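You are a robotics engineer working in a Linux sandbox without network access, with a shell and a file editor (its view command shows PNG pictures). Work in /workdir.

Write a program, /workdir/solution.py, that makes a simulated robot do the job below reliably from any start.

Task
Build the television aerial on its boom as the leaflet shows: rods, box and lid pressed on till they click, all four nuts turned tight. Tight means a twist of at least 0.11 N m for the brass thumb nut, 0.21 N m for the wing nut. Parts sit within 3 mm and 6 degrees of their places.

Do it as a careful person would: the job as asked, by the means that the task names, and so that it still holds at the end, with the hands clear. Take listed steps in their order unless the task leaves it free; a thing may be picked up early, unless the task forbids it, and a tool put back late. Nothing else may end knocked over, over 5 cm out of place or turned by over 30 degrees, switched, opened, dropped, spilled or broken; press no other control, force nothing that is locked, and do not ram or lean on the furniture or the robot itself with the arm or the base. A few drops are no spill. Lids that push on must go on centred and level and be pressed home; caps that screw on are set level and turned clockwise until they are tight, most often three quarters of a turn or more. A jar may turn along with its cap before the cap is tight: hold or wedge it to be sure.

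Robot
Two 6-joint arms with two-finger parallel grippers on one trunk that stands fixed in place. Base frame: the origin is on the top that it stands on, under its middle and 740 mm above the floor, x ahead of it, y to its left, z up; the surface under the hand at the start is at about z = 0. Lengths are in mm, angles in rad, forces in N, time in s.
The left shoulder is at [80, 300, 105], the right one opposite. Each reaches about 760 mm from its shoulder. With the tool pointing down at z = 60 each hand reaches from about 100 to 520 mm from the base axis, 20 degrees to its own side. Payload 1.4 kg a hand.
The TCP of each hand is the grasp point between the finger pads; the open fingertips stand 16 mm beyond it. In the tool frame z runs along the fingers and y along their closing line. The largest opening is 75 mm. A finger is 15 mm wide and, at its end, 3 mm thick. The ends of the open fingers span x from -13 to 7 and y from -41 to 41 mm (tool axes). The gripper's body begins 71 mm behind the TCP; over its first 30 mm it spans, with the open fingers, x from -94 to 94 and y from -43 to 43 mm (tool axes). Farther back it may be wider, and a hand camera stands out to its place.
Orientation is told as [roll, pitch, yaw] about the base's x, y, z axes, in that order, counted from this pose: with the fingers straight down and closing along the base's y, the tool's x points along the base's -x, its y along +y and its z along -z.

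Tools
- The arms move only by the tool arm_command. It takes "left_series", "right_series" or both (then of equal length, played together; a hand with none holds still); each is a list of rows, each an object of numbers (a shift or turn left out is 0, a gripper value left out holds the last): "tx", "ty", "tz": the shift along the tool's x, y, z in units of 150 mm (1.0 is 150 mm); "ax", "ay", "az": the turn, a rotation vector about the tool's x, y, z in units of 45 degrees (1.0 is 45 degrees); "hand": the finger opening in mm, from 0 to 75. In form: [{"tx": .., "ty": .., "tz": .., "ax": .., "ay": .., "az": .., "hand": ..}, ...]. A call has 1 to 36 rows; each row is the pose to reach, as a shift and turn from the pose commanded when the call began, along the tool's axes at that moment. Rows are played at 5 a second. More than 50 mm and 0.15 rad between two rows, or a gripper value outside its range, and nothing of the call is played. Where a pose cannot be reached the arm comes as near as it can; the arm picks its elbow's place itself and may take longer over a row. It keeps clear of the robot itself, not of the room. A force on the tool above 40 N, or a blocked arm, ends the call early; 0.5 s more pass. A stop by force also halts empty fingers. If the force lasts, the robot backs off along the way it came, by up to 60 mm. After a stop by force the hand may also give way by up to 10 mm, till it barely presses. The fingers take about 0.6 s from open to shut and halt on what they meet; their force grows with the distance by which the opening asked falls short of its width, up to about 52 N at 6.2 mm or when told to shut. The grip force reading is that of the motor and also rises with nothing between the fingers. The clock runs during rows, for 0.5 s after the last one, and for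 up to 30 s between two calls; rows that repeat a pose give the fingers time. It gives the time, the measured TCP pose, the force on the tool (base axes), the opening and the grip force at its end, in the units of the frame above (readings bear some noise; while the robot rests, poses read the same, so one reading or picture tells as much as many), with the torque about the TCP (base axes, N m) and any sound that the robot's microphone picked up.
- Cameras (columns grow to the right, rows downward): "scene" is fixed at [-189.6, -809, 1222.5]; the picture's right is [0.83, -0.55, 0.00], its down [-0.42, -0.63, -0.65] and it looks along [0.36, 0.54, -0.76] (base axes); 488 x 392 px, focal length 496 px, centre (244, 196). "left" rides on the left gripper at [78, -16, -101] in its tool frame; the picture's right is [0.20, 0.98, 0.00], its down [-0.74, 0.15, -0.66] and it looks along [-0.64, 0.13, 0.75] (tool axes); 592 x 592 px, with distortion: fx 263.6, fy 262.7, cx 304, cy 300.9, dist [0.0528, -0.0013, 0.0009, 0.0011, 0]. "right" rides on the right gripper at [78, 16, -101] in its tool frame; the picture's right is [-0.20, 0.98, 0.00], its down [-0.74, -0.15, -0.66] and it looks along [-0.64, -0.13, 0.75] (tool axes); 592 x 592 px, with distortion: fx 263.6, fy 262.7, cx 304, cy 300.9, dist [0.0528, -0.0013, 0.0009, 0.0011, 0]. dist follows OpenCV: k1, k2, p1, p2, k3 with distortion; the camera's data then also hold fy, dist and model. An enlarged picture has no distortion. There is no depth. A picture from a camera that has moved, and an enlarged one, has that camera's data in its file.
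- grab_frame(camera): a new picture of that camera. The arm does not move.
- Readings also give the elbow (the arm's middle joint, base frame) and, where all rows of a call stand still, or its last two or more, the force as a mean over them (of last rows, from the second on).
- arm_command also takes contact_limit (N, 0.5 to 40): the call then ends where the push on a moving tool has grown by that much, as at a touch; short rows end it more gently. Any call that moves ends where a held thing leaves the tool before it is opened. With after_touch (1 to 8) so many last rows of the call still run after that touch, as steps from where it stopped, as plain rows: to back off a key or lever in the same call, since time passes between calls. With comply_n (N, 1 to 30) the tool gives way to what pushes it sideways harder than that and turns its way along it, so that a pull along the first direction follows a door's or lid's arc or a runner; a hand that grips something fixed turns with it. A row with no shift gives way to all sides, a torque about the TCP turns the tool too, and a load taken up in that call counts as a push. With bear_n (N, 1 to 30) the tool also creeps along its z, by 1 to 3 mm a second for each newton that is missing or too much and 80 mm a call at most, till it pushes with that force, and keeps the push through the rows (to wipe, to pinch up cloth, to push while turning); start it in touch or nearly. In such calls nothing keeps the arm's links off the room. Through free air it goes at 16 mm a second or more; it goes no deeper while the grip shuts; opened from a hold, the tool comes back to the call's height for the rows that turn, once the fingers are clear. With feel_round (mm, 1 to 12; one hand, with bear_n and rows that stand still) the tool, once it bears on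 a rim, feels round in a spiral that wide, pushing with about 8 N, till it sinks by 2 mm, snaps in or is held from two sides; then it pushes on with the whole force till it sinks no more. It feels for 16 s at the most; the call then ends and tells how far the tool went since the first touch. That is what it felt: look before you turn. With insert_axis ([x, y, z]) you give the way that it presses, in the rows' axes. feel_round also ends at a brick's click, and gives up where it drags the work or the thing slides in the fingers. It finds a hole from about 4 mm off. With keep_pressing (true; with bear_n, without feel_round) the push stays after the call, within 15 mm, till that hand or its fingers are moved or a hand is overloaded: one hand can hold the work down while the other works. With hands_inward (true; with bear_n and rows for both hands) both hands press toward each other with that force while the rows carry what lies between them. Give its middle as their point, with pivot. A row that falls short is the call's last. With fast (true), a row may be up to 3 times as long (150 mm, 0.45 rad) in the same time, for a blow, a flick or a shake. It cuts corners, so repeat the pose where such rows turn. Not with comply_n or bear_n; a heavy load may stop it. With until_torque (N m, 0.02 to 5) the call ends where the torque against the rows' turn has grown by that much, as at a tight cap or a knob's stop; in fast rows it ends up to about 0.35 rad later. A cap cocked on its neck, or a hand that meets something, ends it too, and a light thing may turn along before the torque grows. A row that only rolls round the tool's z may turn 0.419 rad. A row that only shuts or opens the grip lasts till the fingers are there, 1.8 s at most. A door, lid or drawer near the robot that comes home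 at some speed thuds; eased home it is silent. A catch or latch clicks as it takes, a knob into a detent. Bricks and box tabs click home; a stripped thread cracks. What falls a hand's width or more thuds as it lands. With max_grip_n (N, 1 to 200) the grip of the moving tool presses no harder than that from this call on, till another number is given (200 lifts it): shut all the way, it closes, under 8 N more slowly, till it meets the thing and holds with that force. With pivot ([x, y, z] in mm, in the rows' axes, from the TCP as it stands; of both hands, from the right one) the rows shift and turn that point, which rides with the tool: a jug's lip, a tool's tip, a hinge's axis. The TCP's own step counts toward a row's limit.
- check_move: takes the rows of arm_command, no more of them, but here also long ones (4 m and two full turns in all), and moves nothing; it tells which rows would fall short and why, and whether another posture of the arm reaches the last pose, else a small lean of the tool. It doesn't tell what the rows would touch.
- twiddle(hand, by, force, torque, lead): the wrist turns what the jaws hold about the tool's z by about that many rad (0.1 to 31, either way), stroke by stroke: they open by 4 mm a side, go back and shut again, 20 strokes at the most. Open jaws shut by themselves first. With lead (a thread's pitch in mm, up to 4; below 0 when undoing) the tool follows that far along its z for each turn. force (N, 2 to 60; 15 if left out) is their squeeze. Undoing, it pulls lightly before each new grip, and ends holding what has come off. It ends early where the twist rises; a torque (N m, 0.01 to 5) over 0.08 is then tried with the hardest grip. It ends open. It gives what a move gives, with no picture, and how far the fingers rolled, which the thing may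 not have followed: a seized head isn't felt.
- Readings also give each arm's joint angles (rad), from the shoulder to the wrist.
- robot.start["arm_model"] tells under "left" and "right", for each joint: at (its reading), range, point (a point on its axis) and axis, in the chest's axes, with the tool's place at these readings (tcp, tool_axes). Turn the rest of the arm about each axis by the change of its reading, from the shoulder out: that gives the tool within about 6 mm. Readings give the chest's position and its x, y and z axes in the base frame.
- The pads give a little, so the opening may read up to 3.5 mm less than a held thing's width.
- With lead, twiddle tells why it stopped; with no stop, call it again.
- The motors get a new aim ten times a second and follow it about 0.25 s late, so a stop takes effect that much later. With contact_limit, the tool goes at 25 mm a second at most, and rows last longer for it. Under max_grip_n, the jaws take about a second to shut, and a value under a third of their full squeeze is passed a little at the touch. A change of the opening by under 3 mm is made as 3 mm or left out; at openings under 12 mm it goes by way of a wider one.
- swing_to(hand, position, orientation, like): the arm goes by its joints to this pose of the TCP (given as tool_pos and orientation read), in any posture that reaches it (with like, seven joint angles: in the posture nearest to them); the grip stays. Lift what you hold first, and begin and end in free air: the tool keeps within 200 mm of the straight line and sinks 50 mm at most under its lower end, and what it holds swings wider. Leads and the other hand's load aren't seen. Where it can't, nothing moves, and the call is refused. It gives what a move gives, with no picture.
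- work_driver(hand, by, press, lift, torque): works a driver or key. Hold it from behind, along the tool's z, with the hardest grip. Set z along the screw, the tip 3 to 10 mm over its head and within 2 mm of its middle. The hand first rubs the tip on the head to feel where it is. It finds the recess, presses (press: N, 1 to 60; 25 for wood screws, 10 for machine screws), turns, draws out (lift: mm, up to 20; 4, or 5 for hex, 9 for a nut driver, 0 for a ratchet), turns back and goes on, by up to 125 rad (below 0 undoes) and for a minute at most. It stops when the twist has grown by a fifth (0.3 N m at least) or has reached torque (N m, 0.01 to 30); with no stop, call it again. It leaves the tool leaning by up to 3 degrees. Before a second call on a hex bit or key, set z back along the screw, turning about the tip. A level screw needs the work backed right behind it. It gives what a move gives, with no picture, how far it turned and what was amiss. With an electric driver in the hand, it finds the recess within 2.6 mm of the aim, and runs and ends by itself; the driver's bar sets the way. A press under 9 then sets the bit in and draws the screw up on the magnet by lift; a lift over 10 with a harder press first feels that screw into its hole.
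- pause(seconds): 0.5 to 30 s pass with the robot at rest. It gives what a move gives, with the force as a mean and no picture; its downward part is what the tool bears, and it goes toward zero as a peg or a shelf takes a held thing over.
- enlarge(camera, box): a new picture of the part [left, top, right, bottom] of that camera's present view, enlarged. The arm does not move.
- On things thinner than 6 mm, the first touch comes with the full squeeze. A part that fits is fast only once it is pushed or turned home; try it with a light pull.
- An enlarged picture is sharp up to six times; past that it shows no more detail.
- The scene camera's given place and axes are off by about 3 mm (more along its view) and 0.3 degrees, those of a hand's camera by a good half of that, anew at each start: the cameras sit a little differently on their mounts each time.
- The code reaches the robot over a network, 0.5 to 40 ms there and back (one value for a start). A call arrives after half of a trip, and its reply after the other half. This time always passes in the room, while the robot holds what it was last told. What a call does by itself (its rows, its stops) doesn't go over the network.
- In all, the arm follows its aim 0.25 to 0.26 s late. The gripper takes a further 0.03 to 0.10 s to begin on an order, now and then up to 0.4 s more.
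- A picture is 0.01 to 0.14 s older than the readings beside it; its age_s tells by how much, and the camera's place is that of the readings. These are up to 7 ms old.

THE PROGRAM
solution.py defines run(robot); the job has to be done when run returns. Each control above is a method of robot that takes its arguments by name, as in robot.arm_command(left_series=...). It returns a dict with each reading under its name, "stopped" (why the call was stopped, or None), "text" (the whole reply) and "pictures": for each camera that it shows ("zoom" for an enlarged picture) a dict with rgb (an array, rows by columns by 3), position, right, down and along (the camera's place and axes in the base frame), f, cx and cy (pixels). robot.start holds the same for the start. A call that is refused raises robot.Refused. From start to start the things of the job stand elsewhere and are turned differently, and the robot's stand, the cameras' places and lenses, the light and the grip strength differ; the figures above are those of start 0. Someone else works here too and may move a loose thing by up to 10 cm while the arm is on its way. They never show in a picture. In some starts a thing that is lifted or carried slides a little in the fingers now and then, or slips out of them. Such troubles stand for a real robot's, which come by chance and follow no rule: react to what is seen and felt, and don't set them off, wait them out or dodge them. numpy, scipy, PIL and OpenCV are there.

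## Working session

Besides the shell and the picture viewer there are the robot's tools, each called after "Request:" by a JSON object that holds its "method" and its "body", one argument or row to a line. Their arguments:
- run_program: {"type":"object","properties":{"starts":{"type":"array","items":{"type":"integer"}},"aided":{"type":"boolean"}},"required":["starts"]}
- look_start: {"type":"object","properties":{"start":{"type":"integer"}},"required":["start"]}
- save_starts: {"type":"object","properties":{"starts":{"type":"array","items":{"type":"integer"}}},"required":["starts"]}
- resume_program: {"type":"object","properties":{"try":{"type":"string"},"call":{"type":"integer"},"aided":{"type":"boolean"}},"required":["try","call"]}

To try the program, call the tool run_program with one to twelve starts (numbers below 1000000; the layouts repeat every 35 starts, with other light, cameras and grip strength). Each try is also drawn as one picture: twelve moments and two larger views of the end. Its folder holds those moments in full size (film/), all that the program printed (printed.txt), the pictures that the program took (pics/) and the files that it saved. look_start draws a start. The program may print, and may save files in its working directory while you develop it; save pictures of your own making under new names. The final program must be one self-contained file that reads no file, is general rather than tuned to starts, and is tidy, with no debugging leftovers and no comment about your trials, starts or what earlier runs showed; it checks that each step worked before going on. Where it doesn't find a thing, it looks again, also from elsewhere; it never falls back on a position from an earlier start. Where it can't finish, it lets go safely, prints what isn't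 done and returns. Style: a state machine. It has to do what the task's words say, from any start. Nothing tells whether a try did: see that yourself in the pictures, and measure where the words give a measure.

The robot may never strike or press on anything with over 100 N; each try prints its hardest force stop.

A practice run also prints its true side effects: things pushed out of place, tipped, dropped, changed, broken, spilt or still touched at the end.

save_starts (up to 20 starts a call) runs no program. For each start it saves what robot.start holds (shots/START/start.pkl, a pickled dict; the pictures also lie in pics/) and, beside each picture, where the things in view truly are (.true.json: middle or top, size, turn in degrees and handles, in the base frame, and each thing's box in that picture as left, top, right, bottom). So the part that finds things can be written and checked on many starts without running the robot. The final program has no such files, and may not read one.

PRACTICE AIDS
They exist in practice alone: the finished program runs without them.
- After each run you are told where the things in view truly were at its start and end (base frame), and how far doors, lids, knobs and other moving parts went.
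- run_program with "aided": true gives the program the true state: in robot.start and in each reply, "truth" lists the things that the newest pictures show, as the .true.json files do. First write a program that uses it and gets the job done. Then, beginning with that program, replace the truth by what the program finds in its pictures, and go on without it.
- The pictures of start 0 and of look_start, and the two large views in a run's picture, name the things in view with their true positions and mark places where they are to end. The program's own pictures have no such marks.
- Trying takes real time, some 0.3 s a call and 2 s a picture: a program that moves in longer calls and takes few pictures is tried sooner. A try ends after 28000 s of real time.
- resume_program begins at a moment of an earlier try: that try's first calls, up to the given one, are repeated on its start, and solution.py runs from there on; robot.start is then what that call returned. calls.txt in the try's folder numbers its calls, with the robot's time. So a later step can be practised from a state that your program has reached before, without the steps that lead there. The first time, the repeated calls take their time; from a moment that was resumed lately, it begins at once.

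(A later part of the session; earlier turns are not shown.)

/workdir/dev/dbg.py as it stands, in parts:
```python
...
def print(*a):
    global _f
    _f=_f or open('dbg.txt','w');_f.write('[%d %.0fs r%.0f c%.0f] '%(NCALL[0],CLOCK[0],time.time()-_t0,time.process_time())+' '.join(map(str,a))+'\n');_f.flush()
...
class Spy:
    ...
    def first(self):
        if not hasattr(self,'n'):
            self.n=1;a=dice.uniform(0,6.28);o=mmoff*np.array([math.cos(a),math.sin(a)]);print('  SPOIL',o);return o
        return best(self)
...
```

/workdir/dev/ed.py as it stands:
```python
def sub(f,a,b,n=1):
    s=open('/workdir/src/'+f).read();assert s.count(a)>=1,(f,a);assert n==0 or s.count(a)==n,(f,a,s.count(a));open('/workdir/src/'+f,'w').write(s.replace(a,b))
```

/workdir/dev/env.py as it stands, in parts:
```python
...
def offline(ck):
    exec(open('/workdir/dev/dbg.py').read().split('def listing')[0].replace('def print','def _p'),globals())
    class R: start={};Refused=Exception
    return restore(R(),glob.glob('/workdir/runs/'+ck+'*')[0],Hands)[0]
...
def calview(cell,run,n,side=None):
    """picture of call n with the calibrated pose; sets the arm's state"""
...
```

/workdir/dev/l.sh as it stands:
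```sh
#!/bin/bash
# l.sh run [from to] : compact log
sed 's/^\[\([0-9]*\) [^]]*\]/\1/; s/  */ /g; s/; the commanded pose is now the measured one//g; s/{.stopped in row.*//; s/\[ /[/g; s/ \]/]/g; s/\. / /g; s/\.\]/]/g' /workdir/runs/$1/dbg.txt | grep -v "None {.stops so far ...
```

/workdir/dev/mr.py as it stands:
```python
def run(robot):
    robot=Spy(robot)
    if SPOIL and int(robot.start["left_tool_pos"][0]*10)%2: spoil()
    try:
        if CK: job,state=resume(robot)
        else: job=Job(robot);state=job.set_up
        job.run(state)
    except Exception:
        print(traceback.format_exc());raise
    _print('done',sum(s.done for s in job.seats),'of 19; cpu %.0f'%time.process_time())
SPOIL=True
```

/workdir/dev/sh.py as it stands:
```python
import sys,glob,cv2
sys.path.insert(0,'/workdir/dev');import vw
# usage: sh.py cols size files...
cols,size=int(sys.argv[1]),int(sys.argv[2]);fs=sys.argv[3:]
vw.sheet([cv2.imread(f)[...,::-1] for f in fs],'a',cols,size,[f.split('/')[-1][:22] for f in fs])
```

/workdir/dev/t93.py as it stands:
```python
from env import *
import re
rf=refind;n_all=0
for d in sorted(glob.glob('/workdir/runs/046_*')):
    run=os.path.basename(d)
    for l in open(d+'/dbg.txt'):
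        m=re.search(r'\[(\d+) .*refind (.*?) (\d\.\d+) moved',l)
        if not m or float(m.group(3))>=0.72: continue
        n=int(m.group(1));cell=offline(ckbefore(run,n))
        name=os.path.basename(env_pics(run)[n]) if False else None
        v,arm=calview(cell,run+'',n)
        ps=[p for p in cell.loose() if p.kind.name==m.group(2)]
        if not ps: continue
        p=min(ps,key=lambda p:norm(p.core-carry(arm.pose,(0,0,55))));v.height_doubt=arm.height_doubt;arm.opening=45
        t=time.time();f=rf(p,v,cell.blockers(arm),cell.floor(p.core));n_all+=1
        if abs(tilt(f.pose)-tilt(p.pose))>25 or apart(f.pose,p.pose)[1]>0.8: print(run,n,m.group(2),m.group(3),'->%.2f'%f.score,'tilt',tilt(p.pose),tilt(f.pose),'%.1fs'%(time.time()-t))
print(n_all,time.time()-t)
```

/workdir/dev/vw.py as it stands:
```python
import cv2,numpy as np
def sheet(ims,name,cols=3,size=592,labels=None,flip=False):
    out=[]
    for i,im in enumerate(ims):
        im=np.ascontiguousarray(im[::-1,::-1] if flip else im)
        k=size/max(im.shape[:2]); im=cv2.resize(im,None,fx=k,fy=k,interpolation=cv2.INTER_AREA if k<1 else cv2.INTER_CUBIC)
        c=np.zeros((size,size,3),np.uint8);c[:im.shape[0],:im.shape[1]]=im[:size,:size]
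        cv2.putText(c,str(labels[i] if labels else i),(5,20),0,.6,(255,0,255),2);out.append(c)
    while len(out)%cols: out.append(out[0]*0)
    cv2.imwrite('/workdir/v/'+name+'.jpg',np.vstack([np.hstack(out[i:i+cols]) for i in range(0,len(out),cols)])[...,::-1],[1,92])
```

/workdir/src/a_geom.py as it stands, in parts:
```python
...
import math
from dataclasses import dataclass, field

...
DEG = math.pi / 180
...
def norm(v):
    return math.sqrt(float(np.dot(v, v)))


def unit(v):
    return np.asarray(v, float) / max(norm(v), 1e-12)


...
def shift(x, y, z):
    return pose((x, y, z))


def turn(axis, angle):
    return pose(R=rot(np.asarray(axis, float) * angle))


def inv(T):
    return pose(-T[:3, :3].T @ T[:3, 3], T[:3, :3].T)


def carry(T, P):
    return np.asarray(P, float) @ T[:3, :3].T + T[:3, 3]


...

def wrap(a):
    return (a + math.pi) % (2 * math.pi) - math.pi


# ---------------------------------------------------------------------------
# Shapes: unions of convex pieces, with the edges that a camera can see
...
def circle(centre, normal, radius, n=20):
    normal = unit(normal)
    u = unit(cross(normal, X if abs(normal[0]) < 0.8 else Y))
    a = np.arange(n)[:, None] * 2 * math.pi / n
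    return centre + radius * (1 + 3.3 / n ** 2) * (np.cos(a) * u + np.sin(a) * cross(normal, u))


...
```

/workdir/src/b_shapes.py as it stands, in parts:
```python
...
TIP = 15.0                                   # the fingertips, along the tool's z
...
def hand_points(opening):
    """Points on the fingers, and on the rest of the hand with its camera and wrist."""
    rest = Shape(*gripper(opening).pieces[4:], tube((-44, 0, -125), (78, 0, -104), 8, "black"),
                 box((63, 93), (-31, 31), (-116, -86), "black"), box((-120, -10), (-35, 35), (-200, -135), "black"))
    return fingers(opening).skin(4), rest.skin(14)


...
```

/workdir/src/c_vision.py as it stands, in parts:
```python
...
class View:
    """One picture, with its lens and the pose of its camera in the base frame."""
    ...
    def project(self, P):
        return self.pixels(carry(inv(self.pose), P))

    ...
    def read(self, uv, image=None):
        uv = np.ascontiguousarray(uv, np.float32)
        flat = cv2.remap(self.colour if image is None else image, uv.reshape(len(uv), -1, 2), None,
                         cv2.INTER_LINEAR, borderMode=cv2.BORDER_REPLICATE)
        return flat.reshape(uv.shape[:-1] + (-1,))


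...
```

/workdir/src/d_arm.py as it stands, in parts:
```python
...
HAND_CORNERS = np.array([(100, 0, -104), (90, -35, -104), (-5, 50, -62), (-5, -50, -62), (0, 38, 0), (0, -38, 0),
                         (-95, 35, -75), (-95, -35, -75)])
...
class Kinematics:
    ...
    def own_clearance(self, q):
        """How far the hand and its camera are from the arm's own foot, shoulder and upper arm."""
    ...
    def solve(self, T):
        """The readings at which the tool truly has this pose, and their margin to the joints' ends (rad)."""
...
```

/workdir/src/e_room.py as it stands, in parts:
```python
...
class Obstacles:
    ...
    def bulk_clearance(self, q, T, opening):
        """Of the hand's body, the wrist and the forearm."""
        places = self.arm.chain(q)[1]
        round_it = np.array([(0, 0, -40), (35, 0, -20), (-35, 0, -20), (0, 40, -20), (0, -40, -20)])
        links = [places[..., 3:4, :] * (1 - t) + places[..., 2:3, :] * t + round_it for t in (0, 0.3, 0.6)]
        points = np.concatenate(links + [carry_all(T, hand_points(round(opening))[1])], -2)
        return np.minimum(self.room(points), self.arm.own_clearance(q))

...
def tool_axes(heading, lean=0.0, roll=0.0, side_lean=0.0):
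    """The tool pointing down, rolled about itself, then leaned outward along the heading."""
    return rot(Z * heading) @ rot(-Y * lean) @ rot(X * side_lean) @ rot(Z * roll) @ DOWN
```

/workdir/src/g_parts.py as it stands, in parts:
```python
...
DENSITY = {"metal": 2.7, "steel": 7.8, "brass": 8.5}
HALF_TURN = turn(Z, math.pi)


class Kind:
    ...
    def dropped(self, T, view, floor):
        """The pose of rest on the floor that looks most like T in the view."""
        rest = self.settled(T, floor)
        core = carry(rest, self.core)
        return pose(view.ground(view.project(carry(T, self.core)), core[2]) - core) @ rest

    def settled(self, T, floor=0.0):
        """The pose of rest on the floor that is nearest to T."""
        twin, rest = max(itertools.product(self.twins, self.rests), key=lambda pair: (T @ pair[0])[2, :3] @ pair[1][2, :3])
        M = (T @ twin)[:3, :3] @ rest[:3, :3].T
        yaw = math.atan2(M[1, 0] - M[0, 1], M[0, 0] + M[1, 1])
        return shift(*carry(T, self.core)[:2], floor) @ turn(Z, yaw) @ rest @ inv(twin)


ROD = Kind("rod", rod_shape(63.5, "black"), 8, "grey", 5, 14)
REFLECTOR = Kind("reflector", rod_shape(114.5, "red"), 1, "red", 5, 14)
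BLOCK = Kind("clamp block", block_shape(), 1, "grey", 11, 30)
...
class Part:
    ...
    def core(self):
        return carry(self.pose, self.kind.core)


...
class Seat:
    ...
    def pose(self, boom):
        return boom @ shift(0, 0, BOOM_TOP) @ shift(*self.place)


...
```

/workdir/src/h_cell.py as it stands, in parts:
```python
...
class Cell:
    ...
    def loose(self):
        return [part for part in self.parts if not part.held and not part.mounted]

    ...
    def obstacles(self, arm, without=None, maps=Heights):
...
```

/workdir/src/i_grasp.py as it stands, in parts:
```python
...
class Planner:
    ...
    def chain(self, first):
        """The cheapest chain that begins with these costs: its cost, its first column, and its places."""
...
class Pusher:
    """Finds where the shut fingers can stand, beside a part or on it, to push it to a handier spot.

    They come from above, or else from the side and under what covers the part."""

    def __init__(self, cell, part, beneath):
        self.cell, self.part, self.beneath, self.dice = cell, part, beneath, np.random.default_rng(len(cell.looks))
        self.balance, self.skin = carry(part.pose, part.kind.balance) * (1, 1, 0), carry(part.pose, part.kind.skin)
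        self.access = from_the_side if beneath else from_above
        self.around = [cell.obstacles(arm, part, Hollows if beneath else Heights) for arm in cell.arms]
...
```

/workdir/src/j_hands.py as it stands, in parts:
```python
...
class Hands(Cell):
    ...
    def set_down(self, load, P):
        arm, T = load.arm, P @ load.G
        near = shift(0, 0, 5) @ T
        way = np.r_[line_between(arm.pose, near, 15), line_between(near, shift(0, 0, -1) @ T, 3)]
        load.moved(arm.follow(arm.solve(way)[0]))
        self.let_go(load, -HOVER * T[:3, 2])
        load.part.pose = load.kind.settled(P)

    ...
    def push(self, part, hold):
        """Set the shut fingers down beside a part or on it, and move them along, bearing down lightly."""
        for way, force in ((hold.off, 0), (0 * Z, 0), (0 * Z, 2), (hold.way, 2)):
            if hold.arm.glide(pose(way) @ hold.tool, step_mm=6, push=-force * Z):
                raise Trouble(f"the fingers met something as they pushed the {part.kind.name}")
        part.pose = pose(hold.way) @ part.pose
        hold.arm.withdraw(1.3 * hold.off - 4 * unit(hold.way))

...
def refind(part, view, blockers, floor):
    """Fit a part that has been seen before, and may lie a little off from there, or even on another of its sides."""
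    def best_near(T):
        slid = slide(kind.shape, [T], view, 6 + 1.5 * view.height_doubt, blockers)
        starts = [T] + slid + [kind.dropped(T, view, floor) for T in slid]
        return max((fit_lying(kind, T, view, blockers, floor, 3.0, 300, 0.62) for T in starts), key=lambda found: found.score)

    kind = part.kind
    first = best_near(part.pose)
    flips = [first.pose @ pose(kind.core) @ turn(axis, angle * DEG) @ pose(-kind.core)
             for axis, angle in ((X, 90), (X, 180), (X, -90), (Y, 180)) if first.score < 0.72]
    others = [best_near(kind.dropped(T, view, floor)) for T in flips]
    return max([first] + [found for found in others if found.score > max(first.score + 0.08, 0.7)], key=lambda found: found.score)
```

View /workdir/v/a.jpg

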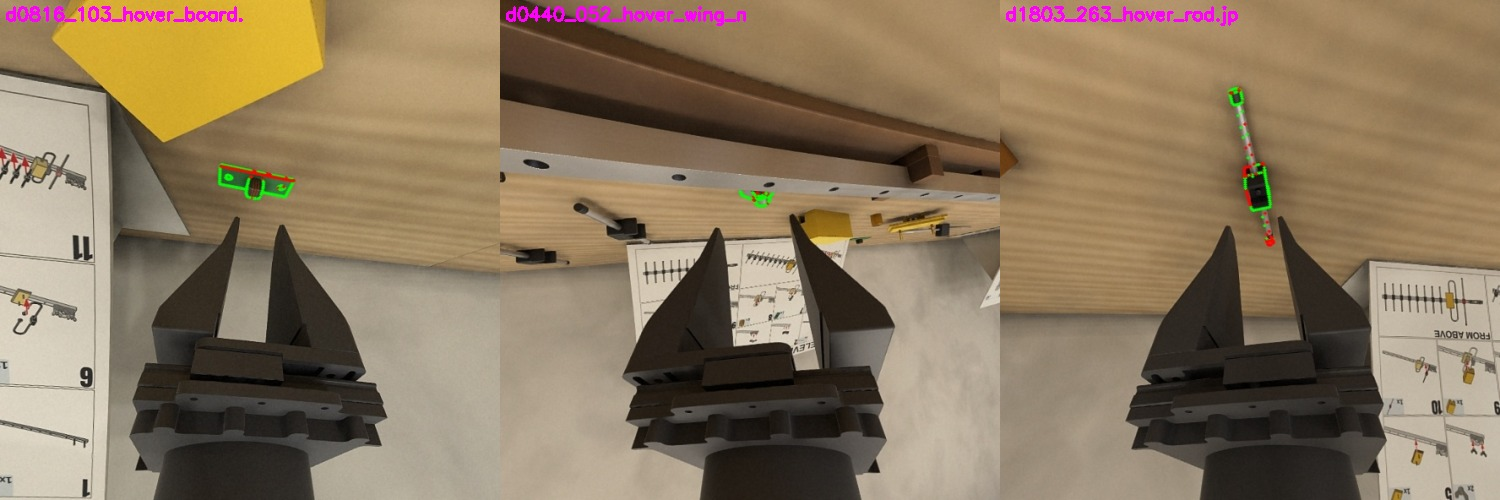

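```bash
cd /workdir; export OMP_NUM_THREADS=1 OPENBLAS_NUM_THREADS=1; python - <<'E'
exec(open('dev/ed.py').read())
sub('j_hands.py','''    """Fit a part that has been seen before, and may lie a little off from there, or even on another of its sides."""''','''    """Fit a part that has been seen before, and may lie a little off from there.  A rod looks much alike from all its sides."""''')
sub('j_hands.py','''    flips = [first.pose @ pose(kind.core) @ turn(axis, angle * DEG) @ pose(-kind.core)
             for axis, angle in ((X, 90), (X, 180), (X, -90), (Y, 180)) if first.score < 0.72]
    others = [best_near(kind.dropped(T, view, floor)) for T in flips]
''','''    if first.score > 0.72 or kind not in (ROD, REFLECTOR):
        return first
    rolled = [first.pose @ pose(kind.core) @ turn(X, angle * DEG) @ pose(-kind.core) for angle in (90, 180, 270)]
    others = [best_near(kind.dropped(T, view, floor)) for T in rolled]
''')
E
python dev/t93.py; W=200 dev/l.sh 046_start51 283 300; sed -n 288,297p runs/046_start51/calls.txt | cut -c1-200
```

```text
046_start7 1803 rod 0.66 ->0.76 tilt 1 179 0.5s
68 0.11826848983764648
286 settled [-1.45 -2.17 1.2] -> [-0.86 0.76 1.12 0.41 0.06 -0.08] calls 24 F [-1.4 -0.5 0.5]
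289 held wing nut True [0.91, 0.91] G [-0 -0 -0.8 -0.3 -0.4 -0.1] gap 29.1
289 > put_down wing nut
289 dest ([115.0, -75.0, 2.0], 18)
294 ! arm_command stopped in row 4 (right hand): the force on the tool passed its limit at 40 N (the readings are from after the stop) 
294 put_down: a move with the wing nut was stopped: stopped in row 4 (right hand): the force on the tool passed its limit at 40 N (the readings are from after the stop)
294 > recover wing nut
295 > recover_load wing nut
297 > put_down wing nut
297 dest ([165.0, -135.0, 2.0], 18)
288 426.7 s arm_command
289 426.7 s enlarge
290 427.5 s swing_to
291 435.6 s arm_command
292 435.6 s enlarge
293 435.7 s grab_frame
294 437.0 s arm_command
295 438.3 s arm_command
296 439.4 s arm_command
297 439.4 s enlarge
```

```bash
cd /workdir; export OMP_NUM_THREADS=1 OPENBLAS_NUM_THREADS=1; cat > dev/t94.py <<'E'
from env import *
run='046_start51'
cell=offline(run+'/ck0294');arm=cell.active
print(arm.side,arm.pose.round(2),arm.q,arm.force,arm.base)
for p in cell.parts:
    if norm(p.core-(115,-75,0))<150: print(p.kind.name,p.core,p.held)
print('own',arm.own_clearance(arm.q),'bulk',cell.obstacles(arm).bulk_clearance(arm.q,arm.pose,44))
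print(arm.chain(arm.q)[1]);print(carry(arm.pose,HAND_CORNERS*(1,arm.mirror,1)))
v,arm=calview(cell,run,293);print(arm.pose[:3,3],arm.q)
cv2.imwrite('/workdir/v/p1.jpg',v.rgb[...,::-1])
E
python dev/t94.py; ls runs/046_start51/film; python dev/sh.py 2 600 v/p1.jpg start0/pics/000_scene.png
```

```text
right [[  0.63   0.5    0.6  109.98]
 [  0.37  -0.87   0.33 -80.59]
 [  0.69   0.01  -0.73  30.66]
 [  0.     0.     0.     1.  ]] [ 2.07 -0.13  2.68  0.55  2.31 -1.58] [-0.6  0.2 -0.6] [  60.  -300.1    0. ]
thumb nut [223.42  28.08  10.34] False
wing nut [118.22 -76.05  15.4 ] True
own 16.67103197614172 bulk 10.790031258500722
[[  60.   -300.1     0.  ]
 [  50.34 -282.58  105.  ]
 [  66.42 -311.75  366.89]
 [ -23.56 -148.51  196.95]
 [ -25.01 -145.89  123.01]
 [ -25.01 -145.89  123.01]]
[[ 110.37  -78.28  174.92]
 [ 121.47 -112.35  168.51]
 [  44.84  -59.64   71.74]
 [  94.47 -146.45   72.99]
 [  91.12  -47.61   30.19]
 [ 128.84 -113.58   31.14]
 [ -12.01 -110.17   19.69]
 [  22.74 -170.94   20.57]]
[109.5  -81.39  54.63] [ 2.08 -0.21  2.63  0.69  2.32 -1.57]
00_0s.png
01_68s.png
02_129s.png
03_276s.png
04_427s.png
05_766s.png
06_962s.png
07_1332s.png
08_1652s.png
09_2282s.png
10_2663s.png
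11_3070s.png
```

View /workdir/v/a.jpg

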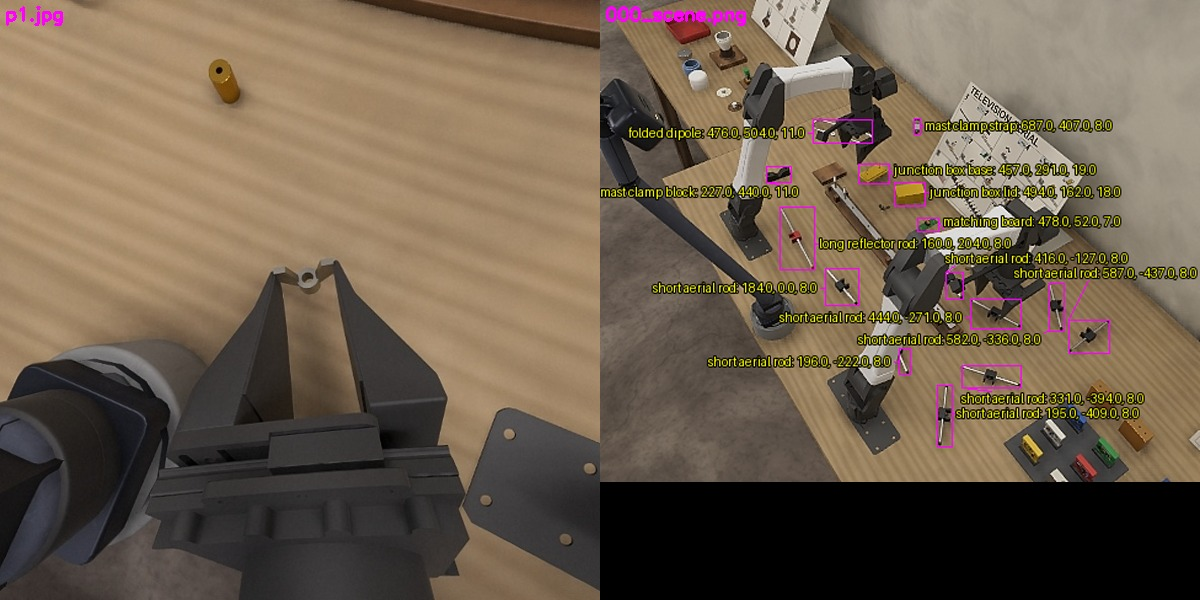

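```bash
cd /workdir; export OMP_NUM_THREADS=1 OPENBLAS_NUM_THREADS=1; cat >> dev/t94.py <<'E'
im=cv2.resize(v.rgb,None,fx=2,fy=2)
for r,z,c in((58,0,(255,0,0)),(58,40,(0,255,0)),(70,0,(0,0,255)),(58,80,(255,255,0))):
    P=circle((0,0,z),Z,r,60);C=carry(inv(v.pose),P);P=P[C[:,2]>20]
    for u in v.project(P)*2: cv2.circle(im,(int(u[0]),int(u[1])),3,c,-1)
s=View(cell.robot.start['pictures']['scene']);uv=s.project(np.array([[0,0,0.]]))[0]
k=8;M=np.array([[k,0,400-k*uv[0]],[0,k,500-k*uv[1]]]);im2=cv2.warpAffine(s.rgb,M,(800,800),flags=cv2.INTER_CUBIC)
for r,z,c in((58,0,(255,0,0)),(58,40,(0,255,0)),(70,0,(0,0,255))):
    for u in s.project(circle((0,0,z),Z,r,40))*k+M[:,2]: cv2.circle(im2,(int(u[0]),int(u[1])),2,c,-1)
cv2.imwrite('/workdir/v/p1.jpg',im[500:,:684,::-1]);cv2.imwrite('/workdir/v/p2.jpg',im2[...,::-1])
E
python dev/t94.py >/dev/null;  python dev/sh.py 2 700 v/p1.jpg v/p2.jpg
```

```text
(no output)
```

View /workdir/v/a.jpg

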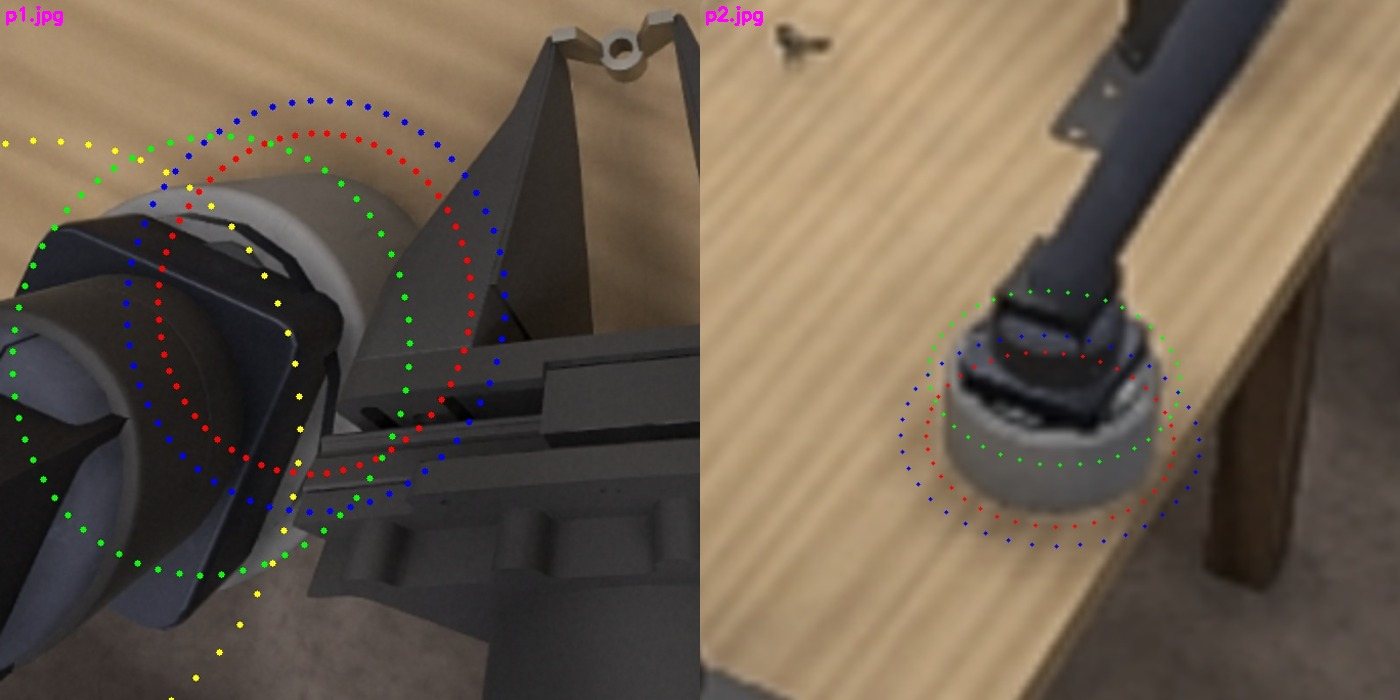

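```bash
cd /workdir; export OMP_NUM_THREADS=1 OPENBLAS_NUM_THREADS=1; python - <<'E'
exec(open('dev/ed.py').read())
sub('j_hands.py','near = shift(0, 0, 5) @ T','near = shift(0, 0, 8) @ T')
E
ls -d runs/*start9* runs/*start44*; ls runs/037_start9/ck* | head; cat dev/t89.py; grep -E "block" runs/037_start9/dbg.txt | head -12
```

```text
runs/035_start9
runs/037_start9
runs/043_start9
runs/044_start9
runs/037_start9/ck0148_choose_.pkl
runs/037_start9/ck0148_look_round_clamp_block.pkl
runs/037_start9/ck0158_choose_clamp_block.pkl
runs/037_start9/ck0158_look_round_clamp_block.pkl
runs/037_start9/ck0161_choose_clamp_block.pkl
runs/037_start9/ck0161_look_round_clamp_block.pkl
runs/037_start9/ck0164_choose_clamp_block.pkl
runs/037_start9/ck0164_look_round_clamp_block.pkl
runs/037_start9/ck0167_choose_clamp_block.pkl
runs/037_start9/ck0167_look_round_clamp_block.pkl
from env import *
def go(ck,kind,near=None):
    cell=offline(ck);ps=[p for p in cell.loose() if p.kind is kind]
    if near: ps.sort(key=lambda p:norm(p.core[:2]-near))
    p=ps[0];p.pose=p.kind.settled(p.pose)
    S=[s for s in seats() if s.kind is kind][-1]
    for it in range(3):
        t=time.time();c,h=Planner(cell,p,S).first_hold();t1=time.time()
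        print(ck,p.core.round(),'chain %.1f'%c,h and (h.arm.side,h.grasp.width,h.tool[:3,2],h.way),'%.1fs'%(t1-t))
        if c<5.5: break
        h=Pusher(cell,p,False).find(0.2) or Pusher(cell,p,True).find(0.2);print('   pull',h and (h.arm.side,carry(h.tool,(0,0,TIP))-p.core*(1,1,0),h.tool[:3,2],h.way,h.off,round(h.cost,2)),'%.1fs'%(time.time()-t1))
        if not h: break
        p.pose=pose(h.way)@p.pose
go('037_start9/ck0148_choose',BLOCK)
go('037_start13/ck1347_choose',THUMB_NUT)
go('037_start7/ck0174_choose',BLOCK)
go('037_start0/ck1768_choose',ROD,(596,-392))
go('037_start0/ck1849_choose',ROD,(666,-345))
[148 279s r266 c31]      clamp block [689.8 570.2   2.8] tilt 0 score 0.71 
[148 279s r268 c32]   chain clamp block [690. 570.  11.] tilt 0 cost inf
[148 279s r298 c40] > look_round clamp block
[158 315s r345 c48]   notice +clamp block[689 572   2] 0.76 -unknown thing[716 569   8] -unknown thing[722 598   8] -unknown thing[577 580   8] -unknown thing[648 531   8] -unknown thing[586 544   8]
[158 315s r345 c48] > choose clamp block
[158 315s r345 c49]   chain clamp block [689. 572.  11.] tilt 0 cost inf
[158 315s r367 c57] > look_round clamp block
[161 327s r376 c59]   notice +clamp block[689 573   3] 0.73
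[161 327s r376 c59] > choose clamp block
[161 327s r377 c59]   chain clamp block [689. 573.  11.] tilt 0 cost inf
[161 327s r390 c67] > look_round clamp block
[164 340s r398 c68]   notice +clamp block[690 570   2] 0.71ls: cannot access 'runs/*start44*': No such file or directory
```

```bash
cd /workdir; export OMP_NUM_THREADS=1 OPENBLAS_NUM_THREADS=1; cat > dev/t95.py <<'E'
from env import *
cell=offline('037_start9/ck0164_choose');p=[p for p in cell.loose() if p.kind is BLOCK][0];p.pose=p.kind.settled(p.pose)
arm=cell.arms[0];d=p.core-arm.base;print(p.core,norm(d[:2]),'heading',math.degrees(math.atan2(d[1],d[0])),'block x yaw',math.degrees(math.atan2(p.pose[1,0],p.pose[0,0])),'leaflet',cell.leaflet[:3,3],cell.leaflet[:2,0],'boom',cell.boom[:3,3])
print([ (q.kind.name,q.core.round()) for q in cell.parts if norm(q.core-p.core)<260])
hd=math.atan2(d[1],d[0]);u=unit(d*(1,1,0))
around=cell.obstacles(arm,p)
# farthest tip reach at height 5 for lean/roll
for roll in (0,45,90,135,180):
  row=[]
  for lean in range(30,80,5):
    best=0;R=tool_axes(hd,lean*DEG,roll*DEG)
    for R in (tool_axes(hd,lean*DEG,roll*DEG),tool_axes(hd,lean*DEG,-roll*DEG)):
      for r in range(600,800,2):
        T=pose(arm.base+u*r+6*Z,R)@shift(0,0,-TIP);q,m=arm.solve(T)
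        if m>0.004 and carry(T,hand_points(0)[1])[:,2].min()>3: best=max(best,r)
    row.append(best)
  print(roll,row)
print(arm.limits)
E
python dev/t95.py; python dev/sh.py 2 700 runs/037_start9/d0158*notice* runs/037_start9/pics/000_scene.png
```

```text
[689.91 570.31  11.  ] 685.4583349762055 heading 23.225300092894464 block x yaw -4.194708026263817 leaflet [564.63 277.02   0.  ] [1.   0.03] boom [331.69 218.63   0.  ]
[('strap', array([547., 670.,   3.])), ('box base', array([472., 534.,  14.])), ('unknown thing', array([522., 455.,   8.])), ('clamp block', array([690., 570.,  11.]))]
0 [600, 624, 646, 668, 0, 0, 0, 0, 0, 0]
45 [612, 636, 658, 678, 698, 0, 0, 0, 0, 0]
90 [642, 664, 684, 704, 720, 736, 750, 0, 0, 0]
135 [0, 0, 0, 0, 0, 0, 0, 0, 0, 0]
180 [0, 0, 0, 0, 0, 0, 0, 0, 0, 0]
[[-2.58 -1.54  0.03 -1.54  0.03 -2.06]
 [ 3.02  2.06  3.05  1.54  3.11  2.06]]
```

View /workdir/v/a.jpg

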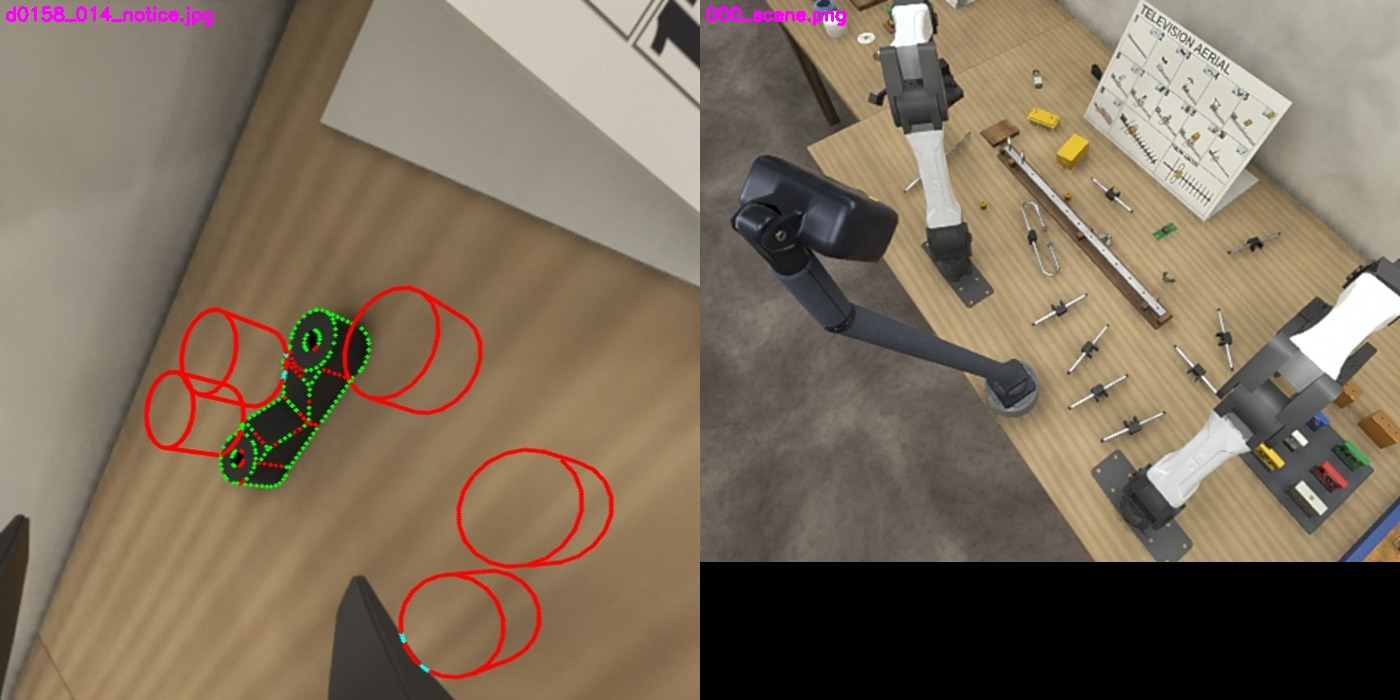

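```bash
cd /workdir; cat dev/lint.py; python dev/lint.py; cat dev/build.py
```

```text
import ast,builtins,sys,symtable
src=open('/workdir/solution.py').read()
top=symtable.symtable(src,'s','exec');G={s.get_name() for s in top.get_symbols() if s.is_assigned() or s.is_imported() or s.is_namespace()}|set(dir(builtins))
used=set()
def walk(t):
    for s in t.get_symbols():
        if s.is_referenced() and (s.is_global() or t is top):
            used.add(s.get_name())
            if s.get_name() not in G: print('undefined',s.get_name(),'in',t.get_name())
    for c in t.get_children(): walk(c)
walk(top)
print('unused',sorted(G-set(dir(builtins))-used))
tree=ast.parse(src);attrs={n.attr for n in ast.walk(tree) if isinstance(n,ast.Attribute)}
print('unused methods',[f.name for c in ast.walk(tree) if isinstance(c,ast.ClassDef) for f in c.body if isinstance(f,ast.FunctionDef) and f.name not in attrs and f.name[:2]!='__'])
print('long lines',sum(len(l)>135 for l in src.splitlines()))
unused ['HALF_TURN', 'field', 'quiet', 'run', 'sys', 'wrap']
unused methods []
long lines 27
import glob,sys
main=sys.argv[1] if len(sys.argv)>1 else None
parts=[open(f).read() for f in sorted(glob.glob('/workdir/src/[a-z]_*.py')) if not(main and '/z_' in f and 'NOZ' in open(main).read())]
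if main:
    parts.append(open('/workdir/dev/dbg.py').read())
    parts.append('CK=%r\n'%(glob.glob('/workdir/runs/'+sys.argv[2]+'*')[0] if len(sys.argv)>2 else None))
    if len(sys.argv)>2: print(parts[-1])
    parts.append(open(main).read())
src=''.join(parts).rstrip()+'\n';compile(src,'solution.py','exec')
open('/workdir/solution.py','w').write(src)
```

```bash
cd /workdir; cat src/l_screw.py; sed -n 110,229p src/a_geom.py
```

```text
# ---------------------------------------------------------------------------
# Turning a nut tight
# ---------------------------------------------------------------------------

@dataclass
class Thread:
    pitch: float            # mm
    tight: float            # N m, as the task asks
    behind: float           # rad by which the pads lag the nut, so that their squeeze helps to turn it


THREADS = {WING_NUT: Thread(1.0, 0.21, 0.13), THUMB_NUT: Thread(0.7, 0.11, 0.0)}


class Winder:
    """Turns a nut that is on its stud, stroke by stroke.  nut is its pose as this arm meets it."""

    def __init__(self, cell, arm, seat):
        self.cell, self.arm, self.seat, self.kind, self.thread = cell, arm, seat, seat.kind, THREADS[seat.kind]
        self.grasp = next(grasp for grasp in GRASPS[seat.kind] if grasp.mounts)
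        self.opening = self.grasp.width + 11
        self.nut = self.upright(seat.part.pose)
        self.G = inv(self.nut) @ arm.pose
        self.wanted = 1.35 * self.thread.tight + STIFFNESS[5] * np.clip(arm.friction[5], 0.007, 0.016)   # as read

    @staticmethod
    def upright(T):
        return shift(0, 0, T[2, 3]) @ level(T)

    def twist(self):
        return self.arm.reply[self.arm.side + "_torque"][2]

    def turned(self, angle):
        return self.nut @ shift(0, 0, -self.thread.pitch * angle / (2 * math.pi)) @ turn(Z, -angle)

    def room(self):
        """The turns, from here to the end of the wrist's roll."""
        turns = np.arange(0.13, 4.4, 0.13)
        q, margin = self.arm.solve(np.array([self.turned(a) @ self.G for a in turns]))
        return turns[np.cumprod((margin > 0.0) & (self.arm.roll(q) < -FIRST_ROLL + 0.2)) > 0]

    def wind(self, turns, **options):
        """Turn the nut clockwise, bearing on it lightly.  Returns why the robot stopped early, or None."""
        path = self.arm.solve(np.array([self.turned(a) @ self.G for a in turns]))[0]
        stopped = self.arm.follow(path, push=-2.5 * Z, **options)
        short = (gap(self.turned(turns[-1]) @ self.G, self.arm.pose)[5] + 0.3) % (2 * math.pi) - 0.3
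        self.nut = self.turned(turns[-1] - short)
        return stopped

    def regrip(self, force, behind):
        """Let go of the nut, turn the hand back as far as it goes, and take hold again."""
        arm, G = self.arm, turn(Z, behind) @ self.grasp.pose
        arm.grip(self.opening)
        now = gap(self.nut @ G, arm.pose)[5]
        backs = np.arange(-0.5, 0.75, 1 / len(self.kind.twins)) * 2 * math.pi
        rolls = arm.roll(arm.q) - 0.92 * (backs - now)
        q, margin = arm.solve(np.array([self.nut @ turn(Z, back) @ G for back in backs]))
        back = backs[(margin > 0) & (arm.roll(q) > FIRST_ROLL - 0.2) & (np.abs(arm.roll(q) - rolls) < 1)].max()
        turns = np.linspace(now, back, 3 + int(abs(back - now) / 0.13))[1:]
        rises = np.minimum(4, 8 * np.minimum(np.abs(turns - now), np.abs(back - turns)))
        path = [self.nut @ shift(0, 0, rise) @ turn(Z, a) @ G for a, rise in zip(turns, rises)]
        stopped = arm.follow(arm.solve(np.array(path))[0])
        self.nut = self.nut @ turn(Z, back)
        self.look()
        arm.settle(self.nut @ G, 2.2)
        arm.grip(0, max_grip_n=force)
        self.G = inv(self.nut) @ arm.pose
        if stopped or abs(arm.opening - self.grasp.width + 1) > 3:
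            raise Trouble(f"the fingers did not shut on the {self.kind.name}")

    def come_down(self):
        """Bring the open hand from free air round a nut that has been let go, and take hold."""
        arm = self.arm
        twin = max(self.kind.twins, key=lambda twin: arm.solve(self.nut @ twin @ self.grasp.pose)[1])
        self.nut = self.nut @ twin
        self.cell.travel(arm, arm.solve(shift(0, 0, 30) @ self.nut @ self.grasp.pose)[0], hand=self.opening)
        self.look()
        if arm.glide(self.nut @ self.grasp.pose, step_mm=6):
            raise Trouble(f"the fingers met something at the {self.kind.name}")
        self.regrip(GRIP, 0.0)

    def look(self):
        view = self.arm.look(carry(self.nut, self.kind.skin), 1.6)
        doubt = np.linalg.inv(trust((1.5, 1.5, 1.0), (0.7, 0.7, 6 if self.kind is WING_NUT else 0.1)))
        found = seek(self.kind.shape, self.nut, view, doubt, self.cell.blockers(self.arm, self.seat.part))
        if found.score > 0.5:
            self.nut = self.upright(found.pose)

    def tighten(self):
        """Turn by small steps with the hardest grip.  Returns the greatest twist that has been read."""
        self.regrip(200, self.thread.behind)
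        twists = [0.0, 0.0]
        for angle in np.arange(0.06, min(self.room()[-1], 1.6), 0.06):
            q = self.arm.solve(self.turned(angle) @ self.G)[0]
            if self.arm.send([q + self.arm.strain(q, -2.5 * Z) - self.arm.droop] * 2):
                break
            twists.append(self.twist())
            means = np.convolve(twists, np.ones(3) / 3, "valid")
            if means[-1] > self.wanted or means[-1] < 0.7 * means.max() > 0.7 * self.thread.tight:
                break
        self.nut = self.turned(-gap(self.nut @ self.G, self.arm.pose)[5])
        self.arm.send([self.arm.motors - self.arm.droop])
        return np.convolve(twists + [0], np.ones(3) / 3, "valid").max()

    def run_down(self):
        for _ in range(40):
            turns = self.room()
            stopped = len(turns) and self.wind(turns, until_torque=0.5 * self.thread.tight)
            if (stopped or self.twist() > 0.7 * self.thread.tight) and self.tighten() > self.wanted - 0.03:
                return
            self.regrip(GRIP, self.thread.behind / 2)
        raise Trouble(f"the {self.kind.name} does not get tight")


    """A convex solid.  An edge is a row of: two ends, two face normals, a crease flag."""

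    def __init__(self, points, tone, along=None, creases=True):
        points = np.asarray(points, float)
        hull = ConvexHull(points)
        eq = hull.equations
        rows = []
        for i, (tri, beside) in enumerate(zip(hull.simplices, hull.neighbors)):
            for k, j in enumerate(beside):
                bend = eq[i, :3] @ eq[j, :3]
                a, b = points[np.delete(tri, k)]
                if j > i and bend < 0.99999 and (along is None or abs(unit(b - a) @ along) > 0.9):
                    rows.append(np.r_[a, b, eq[i, :3], eq[j, :3], creases and bend < 0.9])
        self.edges, self.tone, self.weight = np.array(rows), tone, 1.0
        self.points, self.triangles = points[hull.vertices], points[hull.simplices]
        self.planes, self.volume = np.unique(eq.round(5), axis=0), hull.volume
        self.centre = (points.min(0) + points.max(0)) / 2
        self.radius = np.linalg.norm(points - self.centre, axis=1).max()


class Rim:
    """The edge round an opening in a flat face."""

    def __init__(self, corners, normal, weight=1.0):
        n = np.tile(unit(normal), (len(corners), 1))
        self.edges = np.c_[corners, np.roll(corners, 1, 0), n, n, np.ones(len(corners))]
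        self.tone, self.weight, self.points = "hole", weight, None


def hole(centre, normal, radius, weight=1.5):
    return Rim(circle(centre, normal, radius, 16), normal, weight)


def circle(centre, normal, radius, n=20):
    normal = unit(normal)
    u = unit(cross(normal, X if abs(normal[0]) < 0.8 else Y))
    a = np.arange(n)[:, None] * 2 * math.pi / n
    return centre + radius * (1 + 3.3 / n ** 2) * (np.cos(a) * u + np.sin(a) * cross(normal, u))


def box(xs, ys, zs, tone, rounding=0.0):
    corners = np.array(list(itertools.product(sorted(xs), sorted(ys), sorted(zs))), float)
    if not rounding:
        return Piece(corners, tone)
    out = np.sign(corners - corners.mean(0))
    ways = [unit(w) for w in itertools.product((0, 1), repeat=3) if any(w)]
    return Piece([c + rounding * s * (1.03 * w - 1) for c, s in zip(corners, out) for w in ways],
                 tone, creases=False)


def tube(a, b, radius, tone, ends=True, end_radius=None):
    a, b = np.array(a, float), np.array(b, float)
    points = np.r_[circle(a, b - a, radius), circle(b, b - a, end_radius or radius)]
    return Piece(points, tone, None if ends else unit(b - a))


def prism(outline, axis, span, tone):
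    """A flat outline, given in the other two axes, drawn out along one axis."""
    return Piece([np.insert(np.array(p, float), axis, s) for p in outline for s in span], tone)


def weighted(weight, item):
    """The item, with its edges counting this much in a fit."""
    item.weight = weight
    return item


def displaced(item, offset):
    item = copy.copy(item)
    item.edges = item.edges + np.r_[offset, offset, np.zeros(7)]
    if item.points is not None:
        item.points, item.triangles, item.centre = item.points + offset, item.triangles + offset, item.centre + offset
        item.planes = item.planes - np.outer(item.planes[:, :3] @ offset, (0, 0, 0, 1))
    return item


class Shape:
    def __init__(self, *items):
        self.items = items
        self.pieces = [p for p in items if p.points is not None]
        self.edges = np.vstack([np.c_[p.edges, np.full(len(p.edges), p.weight)] for p in items])
        self.tones = np.concatenate([[p.tone] * len(p.edges) for p in items])
        self.points = np.vstack([p.points for p in self.pieces])
        self.centres = np.array([p.centre for p in self.pieces])
        self.radii = np.array([p.radius for p in self.pieces])
        self.radius = np.linalg.norm(self.points, axis=1).max()

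    def hides(self, P, eye, margin=-0.06):
        """Which of the points P lie behind or inside the shape, seen from the eye."""
        hidden = np.zeros(len(P), bool)
        ray = eye - P
        length = np.einsum("ij,ij->i", ray, ray)
        for piece in self.pieces:
            to = piece.centre - P
            t = np.clip(np.einsum("ij,ij->i", to, ray) / length, 0, 1)
            off = to - t[:, None] * ray
            near = np.flatnonzero(~hidden & (np.einsum("ij,ij->i", off, off) < (piece.radius + 1 + margin) ** 2))
            if len(near):
                height = P[near] @ piece.planes[:, :3].T + piece.planes[:, 3] - margin
                rate = ray[near] @ piece.planes[:, :3].T
                t = -height / np.where(np.abs(rate) < 1e-9, 1e-9, rate)
                enter = np.where(rate <= -1e-9, t, 0).max(1)
                hidden[near] = np.maximum(enter, 0) < np.where(rate > -1e-9, t, 1).min(1)
        return hidden

    def skin(self, spacing):
        """Points spread over the surface, about this far apart."""
        points, triangles = [self.points], np.vstack([p.triangles for p in self.pieces])
        steps = 1 + (1.5 * np.linalg.norm(triangles - np.roll(triangles, 1, 1), axis=2).max(1) / spacing).astype(int)
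        for n in np.unique(steps):
            i, j = np.triu_indices(n + 1)
            points.append((np.c_[i, j - i, n - j] / n @ triangles[steps == n]).reshape(-1, 3))
        points = np.vstack(points)
        return points[np.unique(np.floor(points / spacing) @ (1e6, 1e3, 1), return_index=True)[1]]

    def distance(self, P):
        """A lower bound of each point's distance from the shape (below 0 inside)."""
        return np.min([(P @ p.planes[:, :3].T + p.planes[:, 3]).max(1) for p in self.pieces], axis=0)
```

```bash
cd /workdir; python - <<'E'
exec(open('dev/ed.py').read())
sub('g_parts.py','HALF_TURN = turn(Z, math.pi)\n','')
sub('a_geom.py','import dataclass, field','import dataclass')
sub('a_geom.py','''def wrap(a):
    return (a + math.pi) % (2 * math.pi) - math.pi


''','')
sub('i_grasp.py','can stand, beside a part or on it, to push it','can stand beside a part, to push it')
sub('j_hands.py','beside a part or on it, and move','beside a part, and move')
E
sed -i 's/^SPOIL=True/SPOIL=False/' dev/mr.py; python dev/build.py dev/mr.py; python dev/lint.py; cat dev/tr.sh
```

```text
unused ['quiet', 'run', 'sys']
unused methods []
long lines 27
#!/bin/bash
# tr.sh run : troubles only
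for d in /workdir/runs/$1*; do echo "== $(basename $d) $(tail -1 $d/dbg.txt | cut -c1-50) MISS $(grep -c MISS $d/dbg.txt) picks $(grep -c '> pick' $d/dbg.txt)"; sed 's/^\[\([0-9]*\) [^]]*\]/\1/; s/  */ /g' $d/dbg.txt | grep -E '^[0-9]+ [a-z_]+: |thud|crack|Traceback' | sed 's/; the commanded.*//; s/stopped in row [0-9]* ([a-z]* hand)://; s/the fingers/fingers/; s/ the / /g; s/; nothing moved//' | cut -c1-100 | uniq -f1 -c | sed 's/^ *1 //; s/^ *\([0-9]*\) \([0-9]* [a-z]\)/x\1 \2/' | head -${2:-24} | tr '\n' '|'; echo; done
```

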